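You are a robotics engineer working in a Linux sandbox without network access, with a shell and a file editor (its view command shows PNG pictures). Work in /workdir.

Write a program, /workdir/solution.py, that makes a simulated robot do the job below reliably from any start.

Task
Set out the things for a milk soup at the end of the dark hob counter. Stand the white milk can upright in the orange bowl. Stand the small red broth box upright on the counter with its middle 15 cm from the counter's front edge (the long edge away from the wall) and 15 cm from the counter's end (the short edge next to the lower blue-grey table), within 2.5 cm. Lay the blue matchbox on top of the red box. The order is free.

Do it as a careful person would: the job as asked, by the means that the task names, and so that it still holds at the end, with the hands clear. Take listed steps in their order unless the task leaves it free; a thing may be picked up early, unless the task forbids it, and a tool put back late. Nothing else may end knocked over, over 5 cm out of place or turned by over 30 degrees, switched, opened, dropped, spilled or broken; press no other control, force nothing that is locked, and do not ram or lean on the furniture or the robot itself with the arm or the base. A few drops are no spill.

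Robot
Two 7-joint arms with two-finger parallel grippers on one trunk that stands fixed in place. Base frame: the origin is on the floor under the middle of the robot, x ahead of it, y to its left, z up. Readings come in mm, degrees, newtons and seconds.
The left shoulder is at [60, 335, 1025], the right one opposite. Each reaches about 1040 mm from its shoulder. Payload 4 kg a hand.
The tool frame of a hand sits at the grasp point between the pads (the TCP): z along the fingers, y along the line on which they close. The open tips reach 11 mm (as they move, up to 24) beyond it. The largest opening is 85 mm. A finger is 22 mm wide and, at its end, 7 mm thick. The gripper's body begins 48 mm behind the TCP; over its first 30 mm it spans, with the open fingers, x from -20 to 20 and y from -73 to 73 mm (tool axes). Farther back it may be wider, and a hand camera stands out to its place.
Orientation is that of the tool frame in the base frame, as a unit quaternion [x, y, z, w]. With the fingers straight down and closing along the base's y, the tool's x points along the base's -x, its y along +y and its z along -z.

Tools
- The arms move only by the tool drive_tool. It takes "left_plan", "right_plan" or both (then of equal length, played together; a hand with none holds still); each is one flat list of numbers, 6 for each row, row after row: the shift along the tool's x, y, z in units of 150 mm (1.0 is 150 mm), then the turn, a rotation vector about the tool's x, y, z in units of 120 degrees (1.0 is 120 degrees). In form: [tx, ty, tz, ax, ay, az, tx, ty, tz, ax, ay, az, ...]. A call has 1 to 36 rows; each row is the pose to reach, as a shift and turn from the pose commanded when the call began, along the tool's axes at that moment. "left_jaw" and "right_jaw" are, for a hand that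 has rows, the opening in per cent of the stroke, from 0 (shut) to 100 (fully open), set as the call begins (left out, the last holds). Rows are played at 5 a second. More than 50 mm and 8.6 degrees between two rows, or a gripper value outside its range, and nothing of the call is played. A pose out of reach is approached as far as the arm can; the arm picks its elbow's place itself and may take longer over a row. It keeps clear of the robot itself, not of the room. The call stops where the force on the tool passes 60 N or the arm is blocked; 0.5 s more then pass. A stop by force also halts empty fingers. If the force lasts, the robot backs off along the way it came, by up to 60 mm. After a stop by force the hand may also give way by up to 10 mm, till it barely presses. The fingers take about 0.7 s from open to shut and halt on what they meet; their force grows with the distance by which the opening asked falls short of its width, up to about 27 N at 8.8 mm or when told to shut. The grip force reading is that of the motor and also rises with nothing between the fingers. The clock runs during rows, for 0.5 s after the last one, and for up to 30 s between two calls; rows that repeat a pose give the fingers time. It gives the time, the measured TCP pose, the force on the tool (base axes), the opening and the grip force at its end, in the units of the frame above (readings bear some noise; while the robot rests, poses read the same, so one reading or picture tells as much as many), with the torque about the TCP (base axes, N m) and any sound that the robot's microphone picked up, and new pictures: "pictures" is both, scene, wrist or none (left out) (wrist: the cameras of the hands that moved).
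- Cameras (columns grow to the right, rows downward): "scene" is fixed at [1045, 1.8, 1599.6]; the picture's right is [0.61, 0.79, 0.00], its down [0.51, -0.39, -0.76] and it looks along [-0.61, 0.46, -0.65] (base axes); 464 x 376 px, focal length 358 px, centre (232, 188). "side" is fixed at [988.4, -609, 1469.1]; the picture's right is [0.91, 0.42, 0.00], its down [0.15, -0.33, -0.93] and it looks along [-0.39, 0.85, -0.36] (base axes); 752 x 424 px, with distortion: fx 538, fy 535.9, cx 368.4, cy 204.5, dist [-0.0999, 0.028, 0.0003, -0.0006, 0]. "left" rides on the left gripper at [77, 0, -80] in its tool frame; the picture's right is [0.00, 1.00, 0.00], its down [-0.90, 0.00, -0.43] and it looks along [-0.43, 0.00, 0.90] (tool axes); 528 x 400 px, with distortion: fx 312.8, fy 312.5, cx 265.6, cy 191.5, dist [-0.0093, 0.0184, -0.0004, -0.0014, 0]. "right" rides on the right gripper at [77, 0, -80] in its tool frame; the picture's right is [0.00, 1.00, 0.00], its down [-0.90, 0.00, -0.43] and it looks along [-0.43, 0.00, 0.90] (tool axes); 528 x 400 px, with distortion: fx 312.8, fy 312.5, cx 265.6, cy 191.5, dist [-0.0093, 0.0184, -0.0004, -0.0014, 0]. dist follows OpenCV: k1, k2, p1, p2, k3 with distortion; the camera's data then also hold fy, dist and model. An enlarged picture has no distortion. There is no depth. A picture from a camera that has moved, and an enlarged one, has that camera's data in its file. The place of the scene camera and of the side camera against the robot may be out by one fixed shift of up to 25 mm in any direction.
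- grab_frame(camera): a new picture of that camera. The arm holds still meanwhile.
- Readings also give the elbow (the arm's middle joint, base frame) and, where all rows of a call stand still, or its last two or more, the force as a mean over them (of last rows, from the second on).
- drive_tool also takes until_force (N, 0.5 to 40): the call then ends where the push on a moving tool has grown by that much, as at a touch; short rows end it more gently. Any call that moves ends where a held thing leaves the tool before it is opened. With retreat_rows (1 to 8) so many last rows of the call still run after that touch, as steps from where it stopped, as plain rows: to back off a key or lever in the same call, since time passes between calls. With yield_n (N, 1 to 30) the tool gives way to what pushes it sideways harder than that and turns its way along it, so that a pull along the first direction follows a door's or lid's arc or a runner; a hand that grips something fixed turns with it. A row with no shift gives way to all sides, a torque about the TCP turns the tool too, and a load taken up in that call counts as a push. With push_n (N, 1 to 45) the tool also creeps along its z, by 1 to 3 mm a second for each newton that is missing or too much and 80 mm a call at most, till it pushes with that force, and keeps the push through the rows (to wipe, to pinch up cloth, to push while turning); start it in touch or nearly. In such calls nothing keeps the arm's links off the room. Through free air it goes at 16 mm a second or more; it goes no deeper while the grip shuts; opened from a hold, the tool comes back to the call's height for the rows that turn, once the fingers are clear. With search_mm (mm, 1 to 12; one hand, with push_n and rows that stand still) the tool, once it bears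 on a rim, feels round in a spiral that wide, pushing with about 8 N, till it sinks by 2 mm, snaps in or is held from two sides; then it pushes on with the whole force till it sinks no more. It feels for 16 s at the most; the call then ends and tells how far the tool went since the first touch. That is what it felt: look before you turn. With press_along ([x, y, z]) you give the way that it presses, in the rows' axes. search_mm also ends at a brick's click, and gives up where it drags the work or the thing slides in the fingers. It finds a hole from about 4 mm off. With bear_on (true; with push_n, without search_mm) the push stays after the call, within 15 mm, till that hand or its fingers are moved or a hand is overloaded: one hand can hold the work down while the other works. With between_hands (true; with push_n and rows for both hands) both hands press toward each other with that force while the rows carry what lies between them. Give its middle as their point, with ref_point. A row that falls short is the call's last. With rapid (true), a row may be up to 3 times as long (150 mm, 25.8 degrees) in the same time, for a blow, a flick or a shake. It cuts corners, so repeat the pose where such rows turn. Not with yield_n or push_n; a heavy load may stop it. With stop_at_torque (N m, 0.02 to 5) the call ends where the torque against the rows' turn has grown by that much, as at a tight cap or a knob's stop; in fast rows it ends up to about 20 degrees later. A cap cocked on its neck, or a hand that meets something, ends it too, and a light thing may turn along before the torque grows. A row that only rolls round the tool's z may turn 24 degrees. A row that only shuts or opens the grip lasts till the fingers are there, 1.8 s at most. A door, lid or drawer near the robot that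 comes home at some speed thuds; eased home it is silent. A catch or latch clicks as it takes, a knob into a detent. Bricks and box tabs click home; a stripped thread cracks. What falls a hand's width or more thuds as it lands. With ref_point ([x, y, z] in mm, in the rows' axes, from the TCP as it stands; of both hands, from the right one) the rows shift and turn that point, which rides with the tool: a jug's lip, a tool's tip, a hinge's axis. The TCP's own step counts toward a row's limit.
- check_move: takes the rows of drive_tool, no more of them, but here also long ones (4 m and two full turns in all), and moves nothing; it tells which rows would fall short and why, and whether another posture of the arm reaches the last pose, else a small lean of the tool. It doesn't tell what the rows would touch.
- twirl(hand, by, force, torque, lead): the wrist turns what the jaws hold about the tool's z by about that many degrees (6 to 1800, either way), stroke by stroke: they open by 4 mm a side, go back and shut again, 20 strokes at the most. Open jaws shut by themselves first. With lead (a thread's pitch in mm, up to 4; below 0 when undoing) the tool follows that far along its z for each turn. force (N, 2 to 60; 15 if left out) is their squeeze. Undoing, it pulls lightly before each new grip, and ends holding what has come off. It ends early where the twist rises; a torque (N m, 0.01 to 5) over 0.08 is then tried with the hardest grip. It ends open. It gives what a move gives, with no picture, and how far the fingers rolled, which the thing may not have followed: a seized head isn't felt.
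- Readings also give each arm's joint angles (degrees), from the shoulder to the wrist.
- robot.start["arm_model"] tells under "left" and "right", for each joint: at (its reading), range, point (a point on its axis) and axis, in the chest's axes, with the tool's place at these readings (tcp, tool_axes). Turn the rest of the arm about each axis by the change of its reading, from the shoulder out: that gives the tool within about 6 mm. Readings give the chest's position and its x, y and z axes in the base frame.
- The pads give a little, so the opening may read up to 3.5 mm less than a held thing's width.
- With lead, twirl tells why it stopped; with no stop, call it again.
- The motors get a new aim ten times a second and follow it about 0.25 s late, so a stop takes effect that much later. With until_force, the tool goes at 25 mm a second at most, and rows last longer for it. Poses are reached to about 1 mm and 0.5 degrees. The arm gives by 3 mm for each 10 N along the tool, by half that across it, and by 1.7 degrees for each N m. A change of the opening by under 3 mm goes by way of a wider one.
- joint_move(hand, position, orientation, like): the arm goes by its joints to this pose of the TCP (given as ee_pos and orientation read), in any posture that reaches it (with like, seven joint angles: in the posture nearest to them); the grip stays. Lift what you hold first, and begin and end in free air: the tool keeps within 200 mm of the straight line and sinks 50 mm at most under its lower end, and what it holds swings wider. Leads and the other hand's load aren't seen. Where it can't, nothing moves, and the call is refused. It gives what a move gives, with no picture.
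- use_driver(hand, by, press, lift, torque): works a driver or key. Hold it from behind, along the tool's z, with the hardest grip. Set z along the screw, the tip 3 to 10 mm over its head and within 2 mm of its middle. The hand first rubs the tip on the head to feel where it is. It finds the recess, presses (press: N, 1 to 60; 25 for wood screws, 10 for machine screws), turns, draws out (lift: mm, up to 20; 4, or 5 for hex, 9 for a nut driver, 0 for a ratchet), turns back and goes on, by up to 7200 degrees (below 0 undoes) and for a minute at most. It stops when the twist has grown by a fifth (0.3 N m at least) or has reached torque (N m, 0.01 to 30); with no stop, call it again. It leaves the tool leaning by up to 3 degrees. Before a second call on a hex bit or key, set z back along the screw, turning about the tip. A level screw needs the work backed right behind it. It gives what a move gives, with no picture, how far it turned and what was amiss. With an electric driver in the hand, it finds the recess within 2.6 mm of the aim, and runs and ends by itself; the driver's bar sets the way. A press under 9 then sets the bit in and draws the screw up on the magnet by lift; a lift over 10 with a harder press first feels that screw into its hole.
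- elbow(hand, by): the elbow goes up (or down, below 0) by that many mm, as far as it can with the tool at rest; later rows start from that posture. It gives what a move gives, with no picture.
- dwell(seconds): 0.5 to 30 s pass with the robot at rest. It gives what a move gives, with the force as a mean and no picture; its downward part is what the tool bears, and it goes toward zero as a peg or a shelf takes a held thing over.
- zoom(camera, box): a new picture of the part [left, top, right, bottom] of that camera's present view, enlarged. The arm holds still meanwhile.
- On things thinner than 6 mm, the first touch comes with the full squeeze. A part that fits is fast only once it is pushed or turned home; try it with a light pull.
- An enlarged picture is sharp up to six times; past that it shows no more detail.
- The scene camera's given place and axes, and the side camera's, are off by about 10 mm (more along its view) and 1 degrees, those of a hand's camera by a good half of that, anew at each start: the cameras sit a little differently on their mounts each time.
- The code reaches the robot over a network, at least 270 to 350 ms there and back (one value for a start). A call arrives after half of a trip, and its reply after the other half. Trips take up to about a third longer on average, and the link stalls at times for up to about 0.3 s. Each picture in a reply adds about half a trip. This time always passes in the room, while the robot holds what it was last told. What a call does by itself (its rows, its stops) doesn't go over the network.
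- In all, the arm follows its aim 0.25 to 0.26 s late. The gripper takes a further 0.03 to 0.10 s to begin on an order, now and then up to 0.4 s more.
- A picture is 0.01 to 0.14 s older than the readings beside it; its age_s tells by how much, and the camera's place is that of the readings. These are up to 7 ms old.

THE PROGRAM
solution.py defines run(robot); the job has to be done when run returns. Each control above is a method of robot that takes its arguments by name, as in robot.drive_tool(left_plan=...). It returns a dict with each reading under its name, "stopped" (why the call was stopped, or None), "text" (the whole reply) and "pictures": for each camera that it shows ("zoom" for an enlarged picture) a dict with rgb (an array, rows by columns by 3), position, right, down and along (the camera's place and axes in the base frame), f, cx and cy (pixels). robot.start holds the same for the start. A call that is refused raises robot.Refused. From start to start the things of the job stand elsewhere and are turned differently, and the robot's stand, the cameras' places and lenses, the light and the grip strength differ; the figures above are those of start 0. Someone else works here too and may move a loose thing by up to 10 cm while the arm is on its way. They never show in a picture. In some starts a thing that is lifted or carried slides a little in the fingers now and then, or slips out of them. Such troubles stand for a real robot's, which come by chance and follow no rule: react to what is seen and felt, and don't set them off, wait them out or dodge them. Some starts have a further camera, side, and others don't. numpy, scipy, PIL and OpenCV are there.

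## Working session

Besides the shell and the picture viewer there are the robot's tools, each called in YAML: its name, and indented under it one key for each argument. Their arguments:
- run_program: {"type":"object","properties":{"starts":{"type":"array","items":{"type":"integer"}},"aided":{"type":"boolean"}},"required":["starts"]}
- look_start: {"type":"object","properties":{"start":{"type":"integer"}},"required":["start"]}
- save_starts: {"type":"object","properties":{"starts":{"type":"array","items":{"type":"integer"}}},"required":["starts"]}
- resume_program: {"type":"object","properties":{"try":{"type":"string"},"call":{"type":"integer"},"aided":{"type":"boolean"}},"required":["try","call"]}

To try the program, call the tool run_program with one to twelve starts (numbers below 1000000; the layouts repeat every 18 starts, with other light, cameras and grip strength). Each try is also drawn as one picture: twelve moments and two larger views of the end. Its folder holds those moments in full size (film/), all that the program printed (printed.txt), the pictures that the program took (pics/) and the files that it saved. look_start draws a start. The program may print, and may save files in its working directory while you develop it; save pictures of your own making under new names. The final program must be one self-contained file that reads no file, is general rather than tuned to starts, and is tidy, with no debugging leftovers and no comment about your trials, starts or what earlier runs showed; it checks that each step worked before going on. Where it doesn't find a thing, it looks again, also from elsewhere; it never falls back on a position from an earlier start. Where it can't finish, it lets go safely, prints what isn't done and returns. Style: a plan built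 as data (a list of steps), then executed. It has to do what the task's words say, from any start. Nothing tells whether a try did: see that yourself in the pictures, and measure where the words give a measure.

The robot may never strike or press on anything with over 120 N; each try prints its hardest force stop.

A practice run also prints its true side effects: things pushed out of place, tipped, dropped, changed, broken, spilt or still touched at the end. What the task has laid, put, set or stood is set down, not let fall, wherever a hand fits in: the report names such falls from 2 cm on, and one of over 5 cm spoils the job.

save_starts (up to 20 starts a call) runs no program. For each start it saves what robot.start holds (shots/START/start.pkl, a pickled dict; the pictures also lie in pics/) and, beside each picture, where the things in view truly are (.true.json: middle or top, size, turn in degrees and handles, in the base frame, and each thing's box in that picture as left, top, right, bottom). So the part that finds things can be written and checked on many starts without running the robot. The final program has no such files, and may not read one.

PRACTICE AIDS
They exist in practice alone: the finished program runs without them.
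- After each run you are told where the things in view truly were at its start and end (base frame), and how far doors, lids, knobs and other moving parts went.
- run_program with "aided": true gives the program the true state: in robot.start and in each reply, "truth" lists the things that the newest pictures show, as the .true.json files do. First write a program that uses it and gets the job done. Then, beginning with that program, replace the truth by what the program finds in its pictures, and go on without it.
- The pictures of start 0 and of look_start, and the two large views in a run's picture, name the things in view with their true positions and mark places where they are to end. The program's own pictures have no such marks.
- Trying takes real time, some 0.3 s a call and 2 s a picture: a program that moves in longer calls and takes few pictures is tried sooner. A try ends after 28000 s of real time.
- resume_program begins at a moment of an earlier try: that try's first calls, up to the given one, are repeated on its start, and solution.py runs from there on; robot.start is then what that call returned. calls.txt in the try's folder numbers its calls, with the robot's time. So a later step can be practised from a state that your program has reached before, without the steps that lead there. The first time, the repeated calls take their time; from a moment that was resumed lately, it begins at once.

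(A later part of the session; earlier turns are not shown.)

```bash
cd /workdir; cat dev/parts/6_job.py; cat dev/build.sh; cat dev/hook_drop.py dev/tail.py
```

```text
# ---------------------------------------------------------------- the steps

Load = namedtuple("Load", "name hand tool width origin")


class Job:
    """Each step of the plan is a method that returns once its result has been seen to hold."""

    def __init__(self, robot):
        self.arms, self.kitchen = Arms(robot), Kitchen()
        self.planner = Planner(self.arms, self.kitchen)
        self.hands, self.out = list(HANDS), list(HANDS)  # fit for work; not parked
        self.load = None
        self.set_by_hand, self.regripped = set(), set()
        self.corner_views, self.calibration_views = [], []
        self.lifts = 0

    # ---- getting about

    def body(self, hand):
        """Points on a hand and its load, in the tool frame."""
        if not self.load:
            return hand_points(int(STROKE))
        thing = carried(np.linalg.inv(self.load.tool), skin(self.load.name))
        return np.vstack([hand_points(self.load.width), thing])

    def travel(self, hand, goal, opening=None):
        for other in self.out[:]:
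            if other != hand or not self.load and self.arms.winding(hand) > 1:
                self.park(other)
        self.out = [hand]
        path = self.planner.route(hand, goal, self.body(hand), self.load and self.load.name)
        self.arms.drive(hand, path, 20 if self.load else 38, opening=opening, settle=3)
        if self.load:
            self.check_load()

    def park(self, hand):
        outward = shift(self.arms.shoulders[hand]) @ turn("z", 35 * SIDE[hand])
        goal = outward @ shift((430, 0, 135)) @ FINGERS_DOWN
        self.arms.drive(hand, self.planner.route(hand, goal, self.body(hand)), 38)
        if self.arms.winding(hand) > 0.45:
            self.arms.unwind(hand, goal)
        self.out.remove(hand)

    def clear_hands(self):
        for hand in self.out[:]:
            self.park(hand)

    def hand_costs(self):
        """The hands that may be used now; the one at work is preferred."""
        hands = [self.load.hand] if self.load else self.hands
        return {hand: 0.0 if hand in self.out else 1.5 for hand in hands}

    # ---- looking

    def look(self, target, distance, slant, roll, hands=None):
        """A hand camera's view of a point, or None if no hand can get one."""
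        options = []
        for hand, extra in (hands or self.hand_costs()).items():
            cost, tool = self.planner.look_pose(hand, self.body(hand), target, distance, slant, roll)
            options.append((cost + extra, hand, tool))
        cost, hand, tool = min(options, key=lambda option: option[0])
        if cost >= OUT_OF_REACH:
            return None
        self.travel(hand, tool, None if self.load else STROKE)
        return self.arms.view(hand)

    def spot_from_afar(self, views, name):
        """Where the fixed cameras seem to show a thing, the likeliest place first."""
        middle = self.kitchen.counter_places([340], [250])[0] if name == "can" else None
        fits = [self.kitchen.find_in(view, name, middle, reach=300) for view in views]
        return [fit for fit in sorted(fits, key=lambda f: -f.score) if fit.match > 0.2]

    def leads(self, name):
        """Places to look for a thing, each with the wide looks to begin with."""
        known = [place(self.kitchen.things[name])] if name in self.kitchen.things else []
        for point in known:
            yield point, []
        if not self.load:
            self.clear_hands()
        for fit in self.spot_from_afar([self.arms.view(camera) for camera in self.arms.fixed_cameras], name):
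            yield place(fit.pose), []
        for point in known:
            yield point, [(380, 0, 60)]
        for point in self.kitchen.counter_places((140, 340, 540), (110, 350)):
            yield point, [(400, 5, 0)]

    def locate(self, name):
        """Measures a thing's pose from close by, searching for it if it has gone.

        A pose other than the known one counts only once a look from another angle confirms it.
        """
        kitchen, doubt = self.kitchen, 7 if self.arms.mounts else 30
        for point, wide_looks in self.leads(name):
            for way in wide_looks + CLOSE_LOOKS:
                view, wide = self.look(point, *way), way in wide_looks
                fit = kitchen.find_in(view, name, point, reach=200 if wide else 100) if view else NOT_FOUND
                if fit.match < (GOOD_MATCH if wide else FAINT_MATCH):
                    break
                if fit.match < GOOD_MATCH:
                    continue
                confirmed = not wide and not kitchen.is_news(name, fit.pose, doubt)
                kitchen.things[name], point = fit.pose, place(fit.pose)
                kitchen.notice_changes(view, (name, self.load and self.load.name))
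                if confirmed:
                    return view
        raise Setback(f"the {KINDS[name].label} was not found")

    def find_things(self):
        """Rough places of the things and of the counter, from the fixed cameras if they show them."""
        kitchen = self.kitchen
        views = [self.arms.view(camera) for camera in self.arms.fixed_cameras]
        for name in (name for name in KINDS if KINDS[name].colour):
            self.guess(views, name)
        if not kitchen.things:
            views = [self.look(np.array([600, y, kitchen.level]), 420, 10, 0) for y in (-200, 100, 400)]
            views = [view for view in views if view]
            for view in views:
                kitchen.notice_changes(view, ())
        if not kitchen.things:
            raise Setback("none of the things is in view")
        kitchen.counter, _ = best_corner(views, kitchen.level, kitchen.things)
        self.guess(views, "can")

    def guess(self, views, name):
        for fit in self.spot_from_afar(views, name)[:1]:
            self.kitchen.things[name] = resting(name, shift(place(fit.pose)), self.kitchen.level)

    def calibrate(self):
        """Sees the things from several sides to learn how the hand cameras sit."""
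        kitchen = self.kitchen
        self.calibration_views += [self.locate(name) for name in ("can", "bowl", "broth", "match")]
        for hand in sorted(HANDS, key=lambda hand: hand not in self.out):
            for name, *way in CALIBRATION_LOOKS:
                view = name in kitchen.things and self.look(place(kitchen.things[name]), *way, hands={hand: 0})
                if view:
                    kitchen.notice_changes(view, ())
                    self.calibration_views.append(view)
        for _ in range(2):
            self.fit_cameras(kitchen.level, doubt=3.0)

    def fit_cameras(self, level, doubt):
        kitchen = self.kitchen
        seen = [sighting for view in self.calibration_views for sighting in sightings(view, kitchen.things)]
        if len(seen) < 8:
            raise Setback("too few clear views to calibrate the cameras")
        mounts, level, places, misses = adjust(seen, level, doubt)
        agreeing = {sighting[0] for sighting, miss in zip(seen, misses) if miss < 2.5}
        hands = [hand for hand in HANDS if sum(view.camera == hand for view in agreeing) >= 4]
        if not hands:
            raise Setback("the views from the hand cameras do not agree")
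        self.hands, kitchen.level, kitchen.counter[2, 3] = hands, level, level
        self.arms.mounts.update(mounts)
        for name, pose in kitchen.things.items():
            offset = np.r_[places.get(name, pose[:2, 3]) - pose[:2, 3], 0]
            kitchen.things[name] = resting(name, shift(offset) @ pose, level)

    def find_corner(self):
        """Looks down at the counter's corner until fresh views show it where the earlier ones did."""
        kitchen, spot = self.kitchen, shift((*SPOT, 0))
        for roll, inward in ((0, 0), (50, 50), (-50, 25)):
            earlier = self.calibration_views + self.corner_views
            expected, support = best_corner(earlier, kitchen.level, kitchen.things)
            aim = expected if min(support) > GOOD_SUPPORT or self.corner_views else kitchen.counter
            points = carried(aim, np.array([[190, 110, 0], [50, 40, 0], [110, 210, 0]]) + (0, inward, 0))
            fresh = [view for view in (self.look(point, 380, 0, roll) for point in points) if view]
            self.corner_views += fresh
            if len(fresh) > 1:
                found, support = best_corner(fresh, kitchen.level, kitchen.things)
                if min(support) > GOOD_SUPPORT and apart(expected @ spot, found @ spot)[0] < 10:
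                    kitchen.counter, _ = best_corner(earlier + fresh, kitchen.level, kitchen.things)
                    return
        raise Setback("the counter's corner was not found")

    def feel_counter(self):
        """Touches a bare place lightly with the shut fingers, to know the counter's height exactly."""
        kitchen, options = self.kitchen, []
        for point, (hand, extra) in itertools.product(kitchen.counter_places((100, 150, 220), (100, 150, 220)),
                                                      self.hand_costs().items()):
            tool = shift(point + UP * SHUT_TIPS) @ turn("z", bearing(point - self.arms.shoulders[hand])) @ FINGERS_DOWN
            room = kitchen.room(carried(tool, hand_points(0)))
            options.append((extra + self.arms.strain(hand, tool) - min(room, 90) / 10, hand, tool))
        _, hand, tool = min(options, key=lambda option: option[0])
        self.travel(hand, shift(UP * 70) @ tool, 0)
        if not any(self.arms.move(hand, shift(UP * height) @ tool, step, touch=2.5, settle=0)
                   for height, step in ((12, 5), (-12, 1))):
            raise Setback("the fingers did not meet the counter")
        level = self.arms.pose(hand)[2, 3] - SHUT_TIPS
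        self.arms.move(hand, shift(UP * 40) @ tool, 12)
        if abs(level - kitchen.level) > 11:
            raise Setback("the fingers met something other than the counter")
        self.fit_cameras(level, doubt=0.1)

    # ---- handling

    def check_load(self):
        name, hand, tool, width, _ = self.load
        self.kitchen.things[name] = self.arms.pose(hand) @ np.linalg.inv(tool)
        if abs(self.arms.gap(hand) - width) > 6:
            raise Setback(f"the {KINDS[name].label} slipped")

    def sag(self, view, name):
        """How far below its believed place a thing between the fingers seems to be."""
        pose, drops = self.kitchen.things[name], -UP * np.arange(-8.0, 45.0)[:, None]
        return pose[2, 3] - best_nearby(view, name, pose, view.depth_map({}), 2, drops, NO_TURN).pose[2, 3]

    def pick(self, name, move):
        kitchen, arms, hand = self.kitchen, self.arms, move.hand
        origin, label = kitchen.things[name], KINDS[name].label
        grasp = origin @ move.tool
        self.travel(hand, hover(grasp), opening_for(move.width))
        arms.check_arrival(hand, hover(grasp))
        if not kitchen.still_there(arms.view(hand), name):
            raise Setback(f"the {label} has moved")
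        if arms.move(hand, grasp, 5, touch=6):
            raise Setback(f"the fingers met something on the way to the {label}")
        view = arms.view(hand)
        if not kitchen.still_there(view, name):
            raise Setback(f"the {label} has moved")
        sag_at_rest = self.sag(view, name)
        arms.set_jaws(hand, 0)
        if abs(arms.gap(hand) - move.width) > 4:
            arms.set_jaws(hand, opening_for(move.width))
            raise Setback(f"the fingers did not get hold of the {label}")
        self.load = Load(name, hand, move.tool, move.width, origin)
        self.set_by_hand.discard(name)
        self.lifts += 1
        ways = UP * CARRY_HEIGHT + grid(FLAT, 20, 10)
        room = np.minimum(kitchen.room(carried(shift(ways) @ grasp, self.body(hand)), name), 4)
        if kitchen.rests_on(name, "bowl", 40):
            ways, room = ways[:1] * UP, 0
        arms.move(hand, shift(ways[np.argmax(room - length(ways) / 10)]) @ arms.pose(hand), 8)
        self.check_load()
        if name not in self.regripped and self.sag(arms.view(hand), name) - max(sag_at_rest, 0) > 19:
            self.regripped.add(name)
            raise Setback(f"the {label} slid in the fingers")

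    def bring_over(self, goal):
        """Carries the load to straight above a goal, just high enough to be clear of everything."""
        name, hand, tool, _, _ = self.load
        lift = self.kitchen.lifts_to_clear(carried(goal @ tool, self.body(hand))[None], name)[0]
        over = shift(UP * lift) @ goal @ tool
        self.travel(hand, over)
        self.arms.check_arrival(hand, over)

    def lower(self, goal):
        """Lowers the load until it bears on something; gives how far above the goal that was."""
        hand, end = self.load.hand, goal @ self.load.tool
        for height, step in ((10, 4.5), (-9, 1.5)):
            touched = self.arms.move(hand, shift(UP * height) @ end, step, touch=3, settle=0)
            self.check_load()
            if touched:
                return self.arms.pose(hand)[2, 3] - end[2, 3]
        raise Setback(f"nothing took the weight of the {KINDS[self.load.name].label}")

    def let_go(self, goal):
        name, hand, _, width, _ = self.load
        self.load, self.kitchen.things[name] = None, goal
        self.arms.set_jaws(hand, opening_for(width))
        self.arms.move(hand, hover(self.arms.pose(hand)), 12, settle=0)

    def transfer(self, name, move, where=None):
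        """Picks a thing up and sets it down at the move's goal, following its carrier if that moves."""
        kitchen, carrier = self.kitchen, where if where in KINDS else None
        before = self.spot_from_afar([self.arms.view("scene")], carrier) if carrier else []
        self.planner.failed += [kitchen.things[name] @ move.tool, move.goal @ move.tool]
        self.pick(name, move)
        for _ in range(4):
            self.bring_over(move.goal)
            if not carrier:
                break
            after = self.spot_from_afar([self.arms.view("scene")], carrier)
            shifted = any(new.match > 0.45 and apart(old.pose, new.pose)[0] > 30 for old in before for new in after)
            if not shifted and kitchen.still_there(self.arms.view(move.hand), carrier):
                break
            before = after
            self.locate(carrier)
            holds = Grips(move.tool[None], np.array([move.width]), np.zeros(1))
            move = self.planner.best_move(name, kitchen.goals(name, where), self.hand_costs(), holds=holds)
            if not move:
                raise Setback(f"the {KINDS[carrier].label} is out of reach with this grip")
        early = self.lower(move.goal)
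        if early > 14 and early - self.sag(self.arms.view(move.hand), name) > 14:
            raise Setback(f"the {KINDS[name].label} met something {early:.0f} mm too high")
        self.let_go(move.goal)
        self.set_by_hand.add(name)
        self.planner.failed.clear()

    def put(self, name, where):
        """Brings a thing to its place, by way of a free spot if no single grip will do."""
        kitchen, planner = self.kitchen, self.planner
        for _ in range(5):
            if where in KINDS:
                self.locate(where)
            self.locate(name)
            if name in self.set_by_hand and kitchen.in_place(name, where):
                return
            if name == "broth" and (kitchen.rests_on("match", "broth", 45) or kitchen.rests_on("match", "spot", 75)):
                self.locate("match")
                what, move = ("match", None), planner.best_move("match", kitchen.free_places("match"), self.hand_costs())
            else:
                goals = kitchen.goals(name, where)
                what, move = (name, where), planner.best_move(name, goals, self.hand_costs())
                if not move:
                    what, move = (name, None), planner.move_by_stage(name, goals, self.hand_costs())
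            if not move:
                raise Setback(f"there is no safe way to take the {KINDS[what[0]].label}")
            self.transfer(what[0], move, what[1])
        raise Setback(f"the {KINDS[name].label} does not stay in its place")

    def recover(self):
        """Puts a load back where it came from, or notes that it fell, and takes the hand away."""
        if self.load and self.arms.gap(self.load.hand) < 10:
            name, hand = self.load.name, self.load.hand
            self.load = None
            below = shift(place(self.arms.pose(hand))) @ attitude(self.kitchen.things[name])
            self.kitchen.things[name] = resting(name, below, self.kitchen.level)
        if self.load:
            origin = self.load.origin
            try:
                if length((place(self.kitchen.things[self.load.name]) - place(origin))[:2]) > 8:
                    self.bring_over(origin)
                self.lower(origin)
            except Setback as trouble:
                print("While putting it back:", trouble)
            self.let_go(origin)
        for hand in self.out:
            tool = self.arms.pose(hand)
            lack = self.kitchen.level + SAFE_HEIGHT - carried(tool, hand_points(self.arms.gap(hand)))[:, 2].min()
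            if lack > 0:
                self.arms.drive(hand, self.arms.line(hand, shift(UP * lack) @ tool), 12)
        self.clear_hands()

    def attempt(self, step, *arguments):
        """Does one step, starting it afresh after a setback; tells whether it worked."""
        for number in range(TRIES):
            try:
                if number:
                    self.recover()
                getattr(self, step)(*arguments)
                return True
            except Setback as trouble:
                print(f"Setback in {' '.join((step, *arguments))}: {trouble}")
        try:
            self.recover()
        except Setback as trouble:
            print("While letting go:", trouble)
        return False


def run(robot):
    job, undone = Job(robot), []
    if not all(job.attempt(*step) for step in PREPARATION):
        undone += TASK
    for _ in range(ROUNDS):  # the round in which nothing has to be lifted is the final check
        lifts = job.lifts
        for step in (step for step in TASK if step not in undone):
            lacks_carrier = any(step[2] == earlier[1] for earlier in undone)
            if lacks_carrier or not job.attempt(*step):
                undone.append(step)
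        if job.lifts == lifts:
            break
    undone += [step for step in FINISH if not job.attempt(*step)]
    for step in undone:
        print("Not done:", *step)
    if not undone:
        print("Done: the can stands in the bowl, the broth box on its spot and the matchbox lies on top.")
#!/bin/bash
cd /workdir; cat dev/parts/[1-6]_*.py > solution.py; [ "$1" = dev ] && cat dev/tail.py >> solution.py
[ -n "$2" ] && python - "$2" <<'PY'
import sys; s=open('solution.py').read(); open('solution.py','w').write(s.replace('#HOOK',open(sys.argv[1]).read()))
PY
python -c "import ast;ast.parse(open('/workdir/solution.py').read())"; wc -l solution.py
import os as _os
_S=int(_os.getcwd().split('start')[-1]); _MODE=_S//1000
def _to(self,name,rests):
    k,p=self.kitchen,self.planner
    self.locate(name); old=k.things[name]
    pts=[place(old)+d for d in grid(FLAT,120,40) if k.room((place(old)+d)[None],name)>(110 if name=='can' else 70) and 70<seen_from(k.counter,place(old)+d)[0]<520 and seen_from(k.counter,place(old)+d)[1]>130]
    rs=np.random.RandomState(_S); rs.shuffle(pts)
    goals=np.array([resting(name,shift(q)@turn('z',h)@rest,k.level) for q in pts[:5] for h in range(0,360,30) for rest in rests])
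    m=p.best_move(name,goals,self.hand_costs(),rs.rand(len(goals))*4)
    if not m: _d('no mess possible'); return
    self.transfer(name,m); self.set_by_hand.clear(); self.clear_hands(); _d('---- messed',name); return old
def _mess(self):
    if _MODE==11: _to(self,'match',turn('x',(90,-90))); _to(self,'match',[turn('x',180)]); self.kitchen.things['match']=self.kitchen.things['match']@turn('x',180)
    if _MODE==12: old=_to(self,'can',[turn('y',55),turn('y',-55)]); self.kitchen.things['can']=resting('can',shift(place(self.kitchen.things['can'])),self.kitchen.level)
Job.mess=_mess; PREPARATION.append(('mess',))
_DROP={13:('can',25),14:('can',45),15:('can',65),16:('can',90),17:('match',22),18:('broth',60)}.get(_MODE); _bo=Job.bring_over
def _bring(self,goal):
    global _DROP
    if not _DROP or self.load.name!=_DROP[0]: return _bo(self,goal)
    name,hand,tool,w,_=self.load; d=_DROP[1]; _DROP=None
    lift=self.kitchen.lifts_to_clear(carried(goal@tool,self.body(hand))[None],name)[0]
    path=self.planner.route(hand,shift(UP*lift)@goal@tool,self.body(hand),name)
    path=np.array([np.interp(np.linspace(0,len(path)-1,200),range(len(path)),c) for c in path.T]).T
    c=place(from_state(path)@np.linalg.inv(tool)); n=np.argmax(length((c-place(goal))[:,:2])<d)
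    self.arms.drive(hand,path[:n+1],20); self.check_load(); self.arms.set_jaws(hand,85); self.arms.move(hand,shift(UP*40)@self.arms.pose(hand),20); self.arms.set_jaws(hand,0); _d('---- dropped',name,d); raise Setback('dropped on purpose')
Job.bring_over=_bring


# ---- dev tail
import pickle as _pk, sys as _sys, time as _tm, traceback as _tb
_run=run; _LOG=[]; _T={}; _J=[]
_N={'evaporated milk can':'can','melamine bowl':'bowl','broth cube box':'broth','safety match box':'match','agar powder box':'agar'}
np.set_printoptions(precision=1,suppress=True,linewidth=200)
def _d(*a): print(*a,file=_out,flush=True)
class _R:
    def __init__(s,r): s.r=r; s.start=r.start; s.Refused=r.Refused; s.note(r.start,'start',{})
    def note(s,r,n,k):
        for t in r.get('truth') or []:
            if t['name'] in _N: _T[_N[t['name']]]=t
        r['call']=(n,{a:b for a,b in k.items() if 'plan' not in a}); r['stack']=[f.name for f in _tb.extract_stack()][-9:-2]
        if _J: j=_J[0]; r['belief']=dict(things=dict(j.kitchen.things),level=j.kitchen.level,counter=j.kitchen.counter,mounts=dict(j.arms.mounts))
        _LOG.append(r)
    def __getattr__(s,n):
        def f(**k):
            r=getattr(s.r,n)(**k); s.note(r,n,k); return r
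        return f
def _err(j,n):
    if n not in j.kitchen.things: return 'none'
    p=j.kitchen.things[n]
    if n not in _T: return '%s up%.1f'%(place(p),p[2,2])
    return 'err %s up%.1f/%d'%(place(p)-_T[n]['centre'],p[2,2],_T[n]['tilt'])
def _wrap(cls,name,show):
    f=getattr(cls,name)
    def g(self,*a,**k):
        t=_tm.process_time(); r=f(self,*a,**k); j=_J[0]
        _d('#%d t%.0f'%(len(_LOG)-1,j.arms.readings['t']),name,show(j,r,*a,**k),'cpu%.1f'%(_tm.process_time()-t)); return r
    setattr(cls,name,g)
def _corner(j):
    top=[t for t in _LOG[0].get('truth') or [] if 'end top' in t['name']]
    if not top: return place(j.kitchen.counter)
    E=np.linalg.inv(shift(top[0]['top'])@turn('z',top[0]['yaw']+180)@shift((-290,-230,0)))@j.kitchen.counter
    return 'corner err %s %.1f'%(place(E),bearing(E[:,0]))
def _mv(j,r,name,*a,**k):
    if not r: return name+' None'
    P=j.kitchen.things[name]@r.tool; Q=r.goal@r.tool; ti=lambda T:np.degrees(np.arctan2(T[2,0],-T[2,2]))
    return '%s %s w%d tilt %.0f>%.0f off %s strain %.1f %.1f crowd %.1f %.1f'%(name,r.hand,r.width,ti(P),ti(Q),place(r.tool),j.arms.strain(r.hand,P),j.arms.strain(r.hand,Q),j.planner.crowding(name,P,r.width),j.planner.crowding(name,Q,r.width))
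_wrap(Job,'locate',lambda j,r,n:(n,r.camera,_err(j,n)))
_wrap(Job,'find_things',lambda j,r:([(n,_err(j,n)) for n in j.kitchen.things],_corner(j)))
_wrap(Job,'find_corner',lambda j,r:(len(j.corner_views),_corner(j)))
_wrap(Job,'calibrate',lambda j,r:(j.hands,len(j.calibration_views),'%.1f'%j.kitchen.level))
_wrap(Job,'sag',lambda j,r,*a:'%.0f'%r)
_wrap(Job,'feel_counter',lambda j,r:('%.1f'%j.kitchen.level,j.arms.mounts,[(n,_err(j,n)) for n in j.kitchen.things]))
_bc=best_corner
def best_corner(*a):
    r=_bc(*a); _d('   corner',place(r[0]),'support %.2f %.2f'%tuple(r[1])); return r
_wrap(Job,'lower',lambda j,r,g:'%.1f'%r)
_wrap(Job,'recover',lambda j,r:'')
_wrap(Planner,'best_move',_mv)
_init=Job.__init__
def _i(self,r): _init(self,r); _J.append(self)
Job.__init__=_i
_p=print
def print(*a,**k):
    if 'file' not in k: _p('!!#%d'%(len(_LOG)-1),*a,file=_out,flush=True); a=[str(x)[:150] for x in a]
    _p(*a,**k)
#HOOK
def run(robot):
    global _out; _out=open('out.txt','w')
    try: _run(_R(robot))
    except Exception: _d(_tb.format_exc()); raise
    finally: _pk.dump(_LOG,open('log.pkl','wb')); import resource; _d('peak MB',resource.getrusage(0).ru_maxrss//1024,'cpu %.0f'%_tm.process_time())
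```

```bash
cd /workdir; cat dev/parts/2_vision.py dev/parts/3_corner.py dev/parts/4_arms.py
```

```text
# ---------------------------------------------------------------- pictures

# match: how well the visible outline agrees with the picture. seen: the share that is visible.
Fit = namedtuple("Fit", "pose match seen score")
NOT_FOUND = Fit(None, 0.0, 0.0, -1.0)
GOOD_MATCH, FAINT_MATCH = 0.5, 0.35
MOUNT_DOUBT = 22.0  # how far along its view a camera may sit from its given place
FLAT = np.eye(3)[:2]
ZERO, NO_TURN = np.zeros((1, 3)), np.eye(4)[None]


def camera_pose(picture):
    pose = shift(picture["position"])
    pose[:3, :3] = np.transpose([picture[axis] for axis in ("right", "down", "along")])
    return pose


class View:
    """One picture with its camera; `mounts` holds the corrections of the cameras' poses."""

    def __init__(self, camera, picture, mounts, robot_balls):
        self.camera, self.mounts, self.robot_balls = camera, mounts, robot_balls
        self.focal = picture["f"]
        self.lens = np.array([[self.focal, 0, picture["cx"]],
                              [0, picture.get("fy", self.focal), picture["cy"]], [0, 0, 1.0]])
        self.given = camera_pose(picture)
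        distortion = np.array(picture.get("dist", np.zeros(5)), float)
        self.rgb = cv2.undistort(np.ascontiguousarray(picture["rgb"], np.uint8), self.lens, distortion)
        filled = cv2.undistort(np.ones(self.rgb.shape[:2], np.float32), self.lens, distortion)
        self.inside = ndimage.binary_erosion(filled > 0.99, iterations=3)

    @property
    def logs(self):
        return np.log(np.float32(self.rgb) / 255 + 0.04)

    @property
    def pose(self):
        return corrected(self.given, self.mounts.get(self.camera, np.zeros(6)))

    def project(self, points, pose=None):
        """Pixels and depths of points in the base frame."""
        local = seen_from(self.pose if pose is None else pose, points)
        depth = np.maximum(local[..., 2], 1.0)
        return local[..., :2] / depth[..., None] * self.lens.diagonal()[:2] + self.lens[:2, 2], depth

    def on_level(self, pixel, level):
        pose = self.pose
        ray = pose[:3, :3] @ np.linalg.solve(self.lens, [*pixel, 1.0])
        return place(pose) + ray * (level - pose[2, 3]) / min(ray[2], -1e-3)

    def sample(self, image, pixels, how=cv2.INTER_LINEAR):
        pixels = np.float32(np.clip(pixels, -9, 9999))
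        return cv2.remap(image, pixels[..., 0], pixels[..., 1], how, borderValue=0)

    def depth_map(self, things):
        """How near the robot or one of these things comes to the camera at each pixel."""
        balls = [self.robot_balls] + [np.c_[carried(pose, skin(name)), np.full(len(skin(name)), 5)]
                                      for name, pose in things.items()]
        balls = np.vstack(balls)
        pixels, depth = self.project(balls[:, :3])
        nearest = np.full(self.inside.shape, 1e4, np.float32)
        for i in np.argsort(-depth):
            if depth[i] > 25 and np.abs(pixels[i]).max() < 2000:
                radius = int(self.focal * balls[i, 3] / depth[i] + 2)
                cv2.circle(nearest, (int(pixels[i, 0]), int(pixels[i, 1])), radius, depth[i], -1)
        return nearest * self.inside

    @lru_cache(maxsize=12)
    def cue(self, name, blur=0.0):
        """Per pixel: whiteness and either the thing's colour or, for the can, all colours."""
        if blur:
            return cv2.GaussianBlur(self.cue(name), (0, 0), blur)
        logs = self.logs
        if KINDS[name].colour is None:
            return np.dstack([logs.min(2), logs])
        hue, saturation, value = cv2.split(cv2.cvtColor(np.float32(self.rgb) / 255, cv2.COLOR_RGB2HSV))
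        own, spread, least = KINDS[name].colour
        colour = (ramp(np.abs(wrap(hue - own)), spread + 3, spread - 3)
                  * ramp(saturation, least - 0.14, least + 0.14) * ramp(value, 0.12, 0.4))
        return np.dstack([logs.min(2), np.float32(colour)])


def corrected(camera_pose, mount):
    return camera_pose @ shift(mount[:3]) @ swing(mount[3:])


def outline(view, name, pose, count=96):
    """Points along a thing's outline, their outward normals in the picture, and which are on a lid."""
    low, high = rings(name)
    next_low, next_high = np.roll(low, -1, 0), np.roll(high, -1, 0)
    eye = seen_from(pose, place(view.pose))
    facing = np.sum(np.cross(next_low - low, high - low) * (eye - low), 1) > 0
    edges = [(a, b, False) for a, b in np.stack([low, high], 1)[facing != np.roll(facing, 1)]]
    for ring, following, shown in ((high, next_high, eye[2] > high[0, 2]), (low, next_low, eye[2] < low[0, 2])):
        lid = shown and name == "can"
        edges += [(a, b, lid) for a, b in np.stack([ring, following], 1)[(facing != shown) | lid]]
    starts, ends, on_lid = (np.array(column) for column in zip(*edges))
    first, last = (view.project(carried(pose, points))[0] for points in (starts, ends))
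    normals = unit(last - first) @ [[0, 1], [-1, 0]]
    normals *= np.sign(np.sum(normals * (first - view.project(place(pose))[0]), 1))[:, None]
    run = np.r_[0, np.cumsum(length(last - first) + 1e-6)]
    position = np.interp((np.arange(count) + 0.5) / count * run[-1], run, np.arange(len(run)))
    edge = position.astype(int)
    points = starts[edge] + (ends - starts)[edge] * (position - edge)[:, None]
    return points, normals[edge], on_lid[edge]


def best_nearby(view, name, pose, depth_map, grain, offsets, turns):
    """The best among the poses that differ from this one by an offset and a turn."""
    points, normals, on_lid = outline(view, name, pose)
    poses = (shift(place(pose) + offsets)[:, None] @ (turns @ attitude(pose))).reshape(-1, 4, 4)
    pixels, depth = view.project(carried(poses, points))
    per_mm = view.focal / np.median(depth)
    slack = 1.7 if view.camera in view.mounts else max(1.7, half_size(name)[0] * MOUNT_DOUBT / np.median(depth))
    swell = np.linspace(-1, 1, 2 * int(slack / 1.5) + 3) * (0.5 + slack * per_mm) if grain < 3 else [0]
    pixels = np.vstack([pixels + normals * more for more in swell])
    poses, depth = np.vstack([poses] * len(swell)), np.vstack([depth] * len(swell))
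    blur = 2 ** (round(2 * np.log2(np.clip(max(grain, 1) * per_mm, 1.4, 32))) / 2)
    cue = view.cue(name, 0.7 * blur)
    step = view.sample(cue, pixels - normals * 1.5 * blur) - view.sample(cue, pixels + normals * 1.5 * blur)
    paler = np.tanh(step[..., 0] / 0.6)
    if name == "can":
        contrast = np.where(on_lid, np.tanh(length(step[..., 1:]) / 0.7), paler)
    else:
        contrast = step[..., 1] if name == "bowl" else np.maximum(step[..., 1], 0.6 * paler - 0.1)
    visible = view.sample(depth_map, pixels, cv2.INTER_NEAREST) > depth + 2
    scores = np.where(visible, contrast, 0.3).mean(1)
    scores -= 1e-5 * length(place(poses) - place(pose))
    best = scores.argmax()
    match = contrast[best, visible[best]].mean() if visible[best].any() else 0.0
    return Fit(poses[best], match, visible[best].mean(), scores[best])


def grid(directions, reach, step):
    steps = np.arange(-round(reach / step), round(reach / step) + 1) * step
    return np.array(list(itertools.product(steps, repeat=len(directions)))) @ directions


def refine(view, name, pose, depth_map, coarsest=4):
    """Slides and turns a thing on its level until its outline fits best."""
    spins = KINDS[name].foot and abs(pose[2, 2]) > 0.99
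    angles = np.zeros(1) if spins else np.degrees(np.arange(-2, 3) / 2 / half_size(name).max())
    for grain in (g for g in (8, 4, 2, 1, 0.5) if g <= coarsest):
        for _ in range(4):
            fit = best_nearby(view, name, pose, depth_map, grain,
                              grid(FLAT, grain, grain / 2), turn("z", angles * grain))
            settled = np.allclose(fit.pose, pose)
            pose = fit.pose
            if settled:
                break
    return fit


def patches(view, name, level):
    """Where, on this level, the largest patches of a thing's colour lie."""
    mask = cv2.morphologyEx(np.uint8(view.cue(name)[..., 1] > 0.45), cv2.MORPH_CLOSE, np.ones((5, 5)))
    _, _, stats, centres = cv2.connectedComponentsWithStats(mask)
    found = []
    for area, centre in sorted(zip(stats[1:, cv2.CC_STAT_AREA], centres[1:].tolist()), reverse=True):
        point = view.on_level(centre, level)
        real_area = area * (view.project(point)[1] / view.focal) ** 2
        if area > 20 and 0.08 < real_area / np.prod(np.sort(KINDS[name].size)[1:]) < 3:
            found.append(point)
    return found


def search(view, name, seeds, depth_map, attitudes, span):
    """The best fit, in any of these attitudes, near any seed: a point on the level it rests on."""
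    found = []
    for rank, rest in enumerate(attitudes):
        headings = [0] if KINDS[name].foot and rank == 0 else range(0, 180, 15)
        rough = [best_nearby(view, name, resting(name, shift(seed) @ turn("z", heading) @ rest, seed[2]),
                             depth_map, 6, grid(FLAT, span, 6), NO_TURN)
                 for seed in seeds for heading in headings]
        for fit in sorted(rough, key=lambda f: -f.score)[:4]:
            found.append(refine(view, name, fit.pose, depth_map))
    return found


def stray_colour(view, name, pose):
    """How much of a thing's colour lies just outside its outline, as a share of the area inside."""
    if KINDS[name].colour is None:
        return 0.0
    pixels, depth = view.project(carried(pose, np.vstack(rings(name))))
    outside = np.ones(view.inside.shape, np.uint8)
    cv2.fillConvexPoly(outside, cv2.convexHull(np.int32(np.clip(pixels, -3000, 3000))), 0)
    away = (cv2.distanceTransform(outside, cv2.DIST_L2, 3) - 1.5) * depth.mean() / view.focal
    stray = (away > 2) & (away < 22) & (view.cue(name)[..., 1] > 0.55)
    return min(stray.sum() / max((outside == 0).sum(), 1), 0.3)


def right_way_up(view, name, pose, known, depth_map):
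    """Of a pose and its upside-down twin, the one that agrees with the thing's print, else with its past."""
    eye = unit(seen_from(pose, place(view.pose)))

    def blank(points):
        """Which of these points on the thing lack its colour; empty if they are mostly hidden."""
        pixels, depth = view.project(carried(pose, points)[None])
        shown = view.sample(depth_map, pixels, cv2.INTER_NEAREST) > depth
        return view.sample(view.cue(name), pixels)[shown & (shown.mean() > 0.6), 1] < 0.3

    evidence = pose[:3, 2] @ known[:3, 2]
    if name == "match":  # the top bears a label, the underside is plain blue
        face = blank(block((-22, -14, 8), (22, 14, 8), 2) * np.sign(eye[2]))
        if face.size and abs(eye[2]) > 0.35:
            evidence = (face.mean() - 0.15) * eye[2]
    elif abs(pose[2, 2]) > 0.5:
        evidence = pose[2, 2]
    elif name == "broth":  # each broad face has a white strip at its left end
        strip = block((26, 15, -18), (31, 15, 18), 3) * (np.sign(eye[1]), np.sign(eye[1]), 1)
        votes = np.r_[blank(strip), ~blank(strip * (-1, 1, 1))]
        if votes.size and abs(eye[1]) > 0.2:
            evidence = votes.mean() - 0.5
    else:  # a toppled can points away from where it stood
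        evidence += pose[:3, 2] @ (place(pose) - place(known)) / 100
    return pose if evidence >= 0 else pose @ turn("x", 180)


def sightings(view, things):
    """For each thing that a view shows whole: (view, name, height over the counter, pixel) of its middle."""
    found = []
    for name, pose in things.items():
        others = {other: where for other, where in things.items() if other != name}
        fit = refine(view, name, pose, view.depth_map(others), 8)
        if fit.seen > 0.85 and fit.match > GOOD_MATCH:
            rim = half_size(name)[2] if name == "bowl" else 0
            found.append((view, name, half_height(name, pose) + rim, view.project(place(fit.pose) + UP * rim)[0]))
    return found


def adjust(seen, worktop, doubt):
    """Camera corrections, the counter's height and the landmarks' places that fit all sightings.

    `doubt` is how far off the given height may be. Gives also each sighting's miss in mm.
    """
    cameras = sorted({view.camera for view, *_ in seen})
    marks = {mark: view.on_level(pixel, worktop + height)[:2] for view, mark, height, pixel in seen}
    spread = np.tile([6, 6, 6, 0.6, 0.6, 0.6], len(cameras))

    def unpack(x):
        mounts = dict(zip(cameras, x[1:1 + len(spread)].reshape(-1, 6)))
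        return mounts, x[0], dict(zip(marks, x[1 + len(spread):].reshape(-1, 2)))

    def misses(x):
        mounts, level, places = unpack(x)
        fixes = {camera: corrected(np.eye(4), mount) for camera, mount in mounts.items()}
        out = []
        for view, mark, height, pixel in seen:
            expected, depth = view.project(np.r_[places[mark], level + height], view.given @ fixes[view.camera])
            out.append((expected - pixel) * depth / view.focal)
        return np.array(out)

    def residuals(x):
        miss = misses(x) / 0.7
        miss /= (1 + length(miss)[:, None] ** 2 / 4) ** 0.25
        return np.r_[miss.ravel(), x[1:1 + len(spread)] / spread, (x[0] - worktop) / doubt]

    start = np.r_[worktop, np.zeros(len(spread)), np.ravel(list(marks.values()))]
    solved = least_squares(residuals, start, x_scale="jac", max_nfev=40).x
    return *unpack(solved), length(misses(solved))



# ---------------------------------------------------------------- the counter's corner

MAP_CELL, MAP_CELLS = 3.0, 520
MAP_MIDDLE = np.array([550.0, 0.0, 0.0])
GOOD_SUPPORT = 0.3
ROBOT_FRONT = 240.0  # no counter can begin nearer to the robot's middle than this


def map_frame(yaw, level):
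    """The pose of the first cell of a square map of the work area that is turned by yaw."""
    half = MAP_CELL * (MAP_CELLS - 1) / 2
    return shift(MAP_MIDDLE + UP * level) @ turn("z", yaw) @ shift((-half, -half, 0))


def map_cells():
    steps = np.arange(MAP_CELLS) * MAP_CELL
    return np.dstack([*np.meshgrid(steps, steps), np.zeros((MAP_CELLS, MAP_CELLS))])


def edge_map(view, level, things):
    """Per cell: the doubled direction of the edge that a view shows there, and whether it is seen."""
    pixels, depth = view.project(carried(map_frame(0, level), map_cells()))
    nearest = view.sample(view.depth_map(things), pixels, cv2.INTER_NEAREST)
    seen = np.float32(ndimage.binary_erosion(nearest > depth, iterations=2))
    top = view.sample(cv2.GaussianBlur(view.logs, (0, 0), 1.2 if view.camera in HANDS else 0.7), pixels)
    dx, dy = (cv2.Sobel(top, -1, *order, scale=1 / 8) for order in ((1, 0), (0, 1)))
    products = np.dstack([(dx * dx - dy * dy).mean(2), 2 * (dx * dy).mean(2), (dx * dx + dy * dy).mean(2)])
    cosine, sine, strength = cv2.split(cv2.GaussianBlur(products, (0, 0), 0.8))
    return np.array([cosine, sine]) / (strength + 0.03 ** 2) * seen, seen


def best_corner(views, level, things):
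    """The counter frame whose two edges the views agree on best, and each edge's support from 0 to 1.

    Edges of the floor, the table or the robot lie lower, so different views put them in different cells.
    """
    sums = squares = count = 0
    for view in views:
        direction, seen = edge_map(view, level, things)
        sums, squares, count = sums + direction, squares + direction[:, None] * direction, count + seen
    pairs = count * (count - 0.9)  # a view paired with itself counts a tenth
    agreement = (sums[:, None] * sums - 0.9 * squares) / np.maximum(pairs, 0.1)
    trust = pairs / (pairs + 1)
    cells, run = map_cells(), int(FREE_LENGTH / MAP_CELL)
    places = np.array([place(pose) for pose in things.values()])

    def along(values, axis):
        return ndimage.uniform_filter1d(values, run, axis, mode="constant", origin=-(run // 2))

    def judge(yaw):
        frame, doubled = map_frame(yaw, level), np.float32(turn("z", 2 * yaw)[:2, 0])
        to_map = (np.linalg.inv(map_frame(0, level)) @ frame)[:2, [0, 1, 3]] / (1, 1, MAP_CELL)
        agreed = np.einsum("i,j,ij...", doubled, doubled, agreement).clip(0)
        layers = np.dstack([agreed * np.sign(np.einsum("i,i...", doubled, sums)), trust])
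        edges, weight = cv2.split(cv2.warpAffine(layers, to_map, trust.shape, flags=cv2.WARP_INVERSE_MAP | 1))
        front, end = (along(((sign * edges).clip(0) - 0.1) * weight, axis) for axis, sign in enumerate((1, -1)))
        inside = seen_from(frame, places)[:, :2]
        lowest = np.maximum(inside.max(0) - (COUNTER_DEPTH + 40, FREE_LENGTH + 120),
                            (seen_from(frame, np.zeros(3))[0] + ROBOT_FRONT, -np.inf))
        possible = ((cells[..., :2] > lowest) & (cells[..., :2] < inside.min(0))).all(2)
        scores = np.where(possible, front + end, -1)
        best = np.unravel_index(scores.argmax(), scores.shape)
        support = [0.1 + line[best] / max(along(weight, axis)[best], 0.25) for axis, line in enumerate((front, end))]
        return scores[best], frame @ shift(cells[best]), support

    rough = max((judge(yaw)[0], yaw) for yaw in np.arange(-90, 90, 1.5))[1]
    return max((judge(rough + more) for more in np.arange(-1, 1.1, 0.25)), key=lambda found: found[0])[1:]


# ---------------------------------------------------------------- the arms

def to_state(pose):
    """Place, lean of the fingers from straight down (a rotation vector) and heading of a tool."""
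    fingers = pose[..., :3, 2]
    lean = unit(np.cross(-UP, fingers)) * np.degrees(np.arccos(np.clip(-fingers[..., 2:], -1, 1)))
    heading = bearing((swing(-lean) @ pose)[..., :3, 0])
    return np.concatenate([place(pose), lean, heading[..., None]], -1)


def from_state(state):
    return shift(state[..., :3]) @ swing(state[..., 3:6]) @ turn("z", state[..., 6]) @ FINGERS_DOWN


def timed(states, step):
    """One state for each row along a path, starting and ending gently."""
    change = np.diff(states, axis=0)
    effort = np.maximum(length(change[:, :3]) / step, (length(change[:, 3:6]) + np.abs(change[:, 6])) / 7.5)
    run = np.r_[0, np.cumsum(effort + 1e-6)]
    count = int(np.ceil(run[-1])) + 3
    speeds = np.minimum(1, np.minimum(np.arange(1, count + 1), np.arange(count, 0, -1)) * 0.4)
    moments = np.cumsum(speeds) / speeds.sum() * run[-1]
    return np.transpose([np.interp(moments, run, column) for column in states.T])


class Arms:
    """The robot's readings, cameras and plain moves."""

    def __init__(self, robot):
        self.robot, self.readings, self.mounts = robot, robot.start, {}
        self.fixed_cameras = [c for c in ("scene", "side") if c in robot.start["pictures"]]
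        chest = np.array(robot.start["chest position"])
        self.shoulders = {hand: chest + (60, 335 * SIDE[hand], 0) for hand in HANDS}
        self.eyes = {hand: np.linalg.inv(self.pose(hand)) @ camera_pose(robot.start["pictures"][hand])
                     for hand in HANDS}

    def pose(self, hand):
        turned = Rotation.from_quat(self.readings[hand + "_orientation"]).as_rotvec(degrees=True)
        return shift(self.readings[hand + "_ee_pos"]) @ swing(turned)

    def gap(self, hand):
        return int(np.clip(round(self.readings[hand + "_finger_gap"]), 0, STROKE))

    def balls(self, camera):
        """Balls (x, y, z, radius) that cover the parts of the robot that may block a camera's view."""
        parts = []
        for hand in HANDS:
            tool, elbow = self.pose(hand), self.readings[hand + "_elbow"]
            if hand == camera:
                parts.append((carried(tool, finger_points(self.gap(hand))), 5))
            else:
                wrist = carried(tool, -UP[None] * WRIST_TO_TCP)[0]
                parts += [(carried(tool, hand_points(self.gap(hand))), 16),
                          (np.linspace(self.shoulders[hand], elbow, 12), 55), (np.linspace(elbow, wrist, 10), 55)]
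        return np.vstack([np.c_[points, np.full(len(points), radius)] for points, radius in parts])

    def view(self, camera):
        picture = self.robot.grab_frame(camera=camera)["pictures"][camera]
        return View(camera, picture, self.mounts, self.balls(camera))

    def strain(self, hand, tools):
        """How awkward these tool poses are for an arm: 0 is easy, from OUT_OF_REACH on they won't do."""
        fingers = tools[..., :3, 2]
        wrist = place(tools) - WRIST_TO_TCP * fingers - self.shoulders[hand]
        span, outward = length(wrist), unit(wrist)
        along = np.minimum((UPPER_ARM ** 2 - FOREARM ** 2 + span ** 2) / (2 * span), UPPER_ARM)[..., None]
        elbow = outward * along + unit(UP - outward * outward[..., 2:]) * np.sqrt(UPPER_ARM ** 2 - along ** 2)
        bend = np.degrees(np.arccos(np.clip(np.sum(unit(wrist - elbow) * fingers, -1), -1, 1)))
        lean = 90 - np.degrees(np.arctan2(elbow[..., 2], np.sum(elbow * unit(wrist * (1, 1, 0)), -1)))
        twist = np.abs(wrap(to_state(tools)[..., 6] - bearing(wrist)))
        across, from_trunk = -SIDE[hand] * tools[..., 1, 3], length(tools[..., :2, 3])
        limits = ((span, 650, 725), (span, 390, 330), (bend, 98, 116), (bend, 30, 8),
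                  (lean, 18, -22), (twist, 90, 160), (across, 280, 380), (from_trunk, 350, 270))
        return OUT_OF_REACH * sum(ramp(*limit) ** 3 for limit in limits) + (twist / 150) ** 2

    def winding(self, hand):
        """How far the joints that roll the arm have drifted: at 1 little play is left before their stops."""
        return np.max(np.abs(self.readings[hand + "_joint angles"][:5:2]) / (130, 80, 110))

    def unwind(self, hand, tool):
        try:
            self.readings = self.robot.joint_move(hand=hand, position=place(tool).tolist(), like=PARKED_JOINTS,
                                                  orientation=Rotation.from_matrix(tool[:3, :3]).as_quat().tolist())
        except self.robot.Refused as refusal:
            print(f"The {hand} arm keeps its posture: {refusal}")

    def line(self, hand, goal):
        """States from the tool's present pose to a goal, with the wrist never turned past its stop."""
        ends = to_state(np.array([self.pose(hand), goal]))
        outward = bearing(ends[:, :3] - self.shoulders[hand])
        twists = np.array([-SIDE[hand] * self.readings[hand + "_joint angles"][6], 0])
        if abs(wrap(ends[1, 6] - ends[0, 6])) < 10:
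            twists[1] = twists[0]
        ends[:, 6] = outward + twists + wrap(ends[:, 6] - outward - twists)
        return np.linspace(*ends, int(length(ends[1, :3] - ends[0, :3]) / 15 + np.ptp(ends[:, 6]) / 15) + 3)

    def drive(self, hand, states, step, opening=None, touch=None, settle=2):
        """Follows a path; tells whether it ended early at a touch of that many newtons."""
        poses = from_state(timed(states, step))
        poses = np.vstack([poses] + [poses[-1:]] * settle)
        options = {} if opening is None else {hand + "_jaw": float(min(100, 100 * opening / STROKE))}
        options.update({} if touch is None else {"until_force": touch})
        origin = self.pose(hand)
        for part in np.array_split(poses, max(len(poses) // 36, int(np.ptp(states[:, 6]) / 170)) + 1):
            moves = np.linalg.inv(origin) @ part
            rows = np.c_[place(moves) / 150, Rotation.from_matrix(moves[:, :3, :3]).as_rotvec(degrees=True) / 120]
            try:
                self.readings = self.robot.drive_tool(**{hand + "_plan": rows.ravel().tolist()}, **options)
            except self.robot.Refused as refusal:
                raise Setback(f"a move was refused: {refusal}")
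            stopped = self.readings["stopped"]
            if stopped and touch and "as was asked" in stopped:
                return True
            if stopped:
                raise Setback(f"the {hand} hand was stopped: {stopped}")
            origin = part[-1]
        return False

    def check_arrival(self, hand, goal):
        distance, angle = apart(self.pose(hand), goal)
        if distance > 8 or angle > 4:
            raise Setback(f"the {hand} hand fell short by {distance:.0f} mm and {angle:.0f} degrees")

    def move(self, hand, goal, step, **options):
        touched = self.drive(hand, self.line(hand, goal), step, **options)
        if not touched:
            self.check_arrival(hand, goal)
        return touched

    def set_jaws(self, hand, opening):
        self.move(hand, self.pose(hand), 1, opening=opening)
```

```bash
cd /workdir; cat dev/show.py dev/edit.py dev/outs.sh; ls runs | tail -30; cat runs/012_start17007/out.txt | tail -40
```

```text
"""show.py run idx,idx ... : pictures of these log entries with the beliefs drawn"""
import sys,pickle,glob,numpy as np; sys.path.insert(0,'/workdir/dev')
exec(''.join(open(f).read() for f in sorted(glob.glob('/workdir/dev/parts/[1-6]_*.py'))))
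def load(d): return pickle.load(open('/workdir/runs/'+d+'/log.pkl','rb'))
class Fake:
    def __init__(s,L): s.start=L[0]
def state(L,i):
    """a Job as it stood at entry i, and that entry's view"""
    j=Job(Fake(L)); b=L[i]['belief']; k=j.kitchen; k.things,k.level,k.counter=dict(b['things']),b['level'],b['counter']; j.arms.mounts.update(b['mounts'])
    j.arms.readings=[s for s in L[:i+1] if 'left_ee_pos' in s][-1]
    v=[View(c,p,j.arms.mounts,j.arms.balls(c)) for c,p in L[i].get('pictures',{}).items()]
    return j,(v[0] if v else None)
def draw(v,things,im=None,col=(0,255,0)):
    if im is None: im=v.rgb[:,:,::-1].copy()
    for n,pose in things.items():
        pts=outline(v,n,pose)[0]; px,dep=v.project(carried(pose,pts))
        for p,dd in zip(px,dep):
            if abs(p).max()<3000 and dd>20: cv2.circle(im,(int(round(p[0])),int(round(p[1]))),1,col,-1)
    return im
def tiles(ims,cols=4,f=.75,out='/workdir/pics/t1.png'):
    h,w=400,528; cols=min(cols,len(ims)); o=np.zeros(((len(ims)+cols-1)//cols*h,cols*w,3),np.uint8)
    for k,im in enumerate(ims): im=im[:h,:w]; o[k//cols*h:k//cols*h+im.shape[0],k%cols*w:k%cols*w+im.shape[1]]=im
    cv2.imwrite(out,cv2.resize(o,None,fx=f,fy=f,interpolation=cv2.INTER_AREA))
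if __name__=='__main__':
    ims=[]
    for spec in sys.argv[1:]:
        d,idx=spec.split(':'); L=load(d); I=[]
        for a in idx.split(','):
            I+=range(int(a.split('-')[0]),int(a.split('-')[-1])+1)
        for i in I:
            if not L[i].get('pictures'): continue
            j,v=state(L,i); im=draw(v,j.kitchen.things); cv2.putText(im,'%s #%d %s'%(d[4:],i,'>'.join(L[i]['stack'][-3:-1])),(5,15),0,.5,(0,255,255)); ims.append(im)
    tiles(ims)
def sub(f,a,b):
    s=open('/workdir/dev/parts/'+f).read(); assert s.count(a)==1,(f,a,s.count(a)); open('/workdir/dev/parts/'+f,'w').write(s.replace(a,b))
def between(f,a,b,new):
    s=open('/workdir/dev/parts/'+f).read(); i=s.index(a); j=s.index(b,i); open('/workdir/dev/parts/'+f,'w').write(s[:i]+new+s[j:])
#!/bin/bash
cd /workdir; for d in runs/$1_*; do echo "== $d"; grep -v -e 'locate.*err \[ *-\?[0-3]\.[0-9]* *-\? *[0-3]\.[0-9]* *-\?[01]\.[0-9]* *\] up1.0/0' -e find_things -e '  corner' $d/out.txt | sed 's/array//g; s/up1.0\/0//g; s/cpu[0-9].*//; s/{.left.*})\?,//' | cut -c1-200 | awk '/ sag /{s=s" "$4; next} {if(s!=""){print "      sag" s; s=""} print}'; done
009_start3
009_start4
009_start5
009_start6
009_start7
009_start9
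010_start10
010_start11
010_start12
010_start14
010_start15
010_start16
010_start17
010_start4
011_start1001
011_start1008
011_start2003
011_start2012
011_start3005
011_start4007
011_start5009
011_start6006
012_start11003
012_start12005
012_start12010
012_start13001
012_start14002
012_start15006
012_start16004
012_start17007
#154 t473 locate ('match', 'left', 'err [ 16.3  33.  -80. ] up-1.0/0') cpu1.1
#154 t473 best_move match None cpu0.0
#154 t473 best_move match None cpu0.4
!!#154 Setback in put match broth: there is no safe way to take the blue matchbox
#155 t481 recover  cpu0.1
#157 t486 locate ('broth', 'left', 'err [-0.2 -0.5 -0. ] up1.0/0') cpu1.1
#159 t490 locate ('match', 'left', 'err [ 16.3  33.  -80. ] up-1.0/0') cpu1.0
#159 t490 best_move match None cpu0.0
#159 t490 best_move match None cpu0.3
!!#159 Setback in put match broth: there is no safe way to take the blue matchbox
#160 t498 recover  cpu0.1
#162 t504 locate ('broth', 'left', 'err [-0.8 -0.5 -0. ] up1.0/0') cpu1.0
#164 t507 locate ('match', 'left', 'err [ 16.3  33.  -80. ] up-1.0/0') cpu0.9
#164 t507 best_move match None cpu0.0
#164 t507 best_move match None cpu0.3
!!#164 Setback in put match broth: there is no safe way to take the blue matchbox
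#165 t515 recover  cpu0.1
#167 t521 locate ('broth', 'left', 'err [-0.2 -0.2 -0. ] up1.0/0') cpu1.0
#169 t524 locate ('match', 'left', 'err [ 16.3  33.  -80. ] up-1.0/0') cpu1.0
#169 t524 best_move match None cpu0.0
#169 t524 best_move match None cpu0.3
!!#169 Setback in put match broth: there is no safe way to take the blue matchbox
#170 t532 recover  cpu0.1
#172 t538 locate ('broth', 'left', 'err [-0.2 -0.5 -0. ] up1.0/0') cpu1.0
#174 t541 locate ('match', 'left', 'err [ 16.  33. -80.] up-1.0/0') cpu1.1
#174 t541 best_move match None cpu0.0
#174 t541 best_move match None cpu0.3
!!#174 Setback in put match broth: there is no safe way to take the blue matchbox
#175 t549 recover  cpu0.1
#177 t555 locate ('broth', 'left', 'err [-0.5 -0.5 -0. ] up1.0/0') cpu1.1
#179 t558 locate ('match', 'left', 'err [ 16.3  33.  -80. ] up-1.0/0') cpu1.1
#179 t558 best_move match None cpu0.0
#179 t558 best_move match None cpu0.3
!!#179 Setback in put match broth: there is no safe way to take the blue matchbox
#180 t566 recover  cpu0.1
#182 t571 locate ('bowl', 'left', 'err [-0.6  0.5 -0. ] up1.0/0') cpu1.2
#184 t575 locate ('can', 'left', 'err [ 0.4 -0.8 -0. ] up1.0/0') cpu2.0
#186 t581 locate ('broth', 'left', 'err [-0.5 -0.2 -0. ] up1.0/0') cpu0.9
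!!#187 Not done: put match broth
peak MB 257 cpu 102
```

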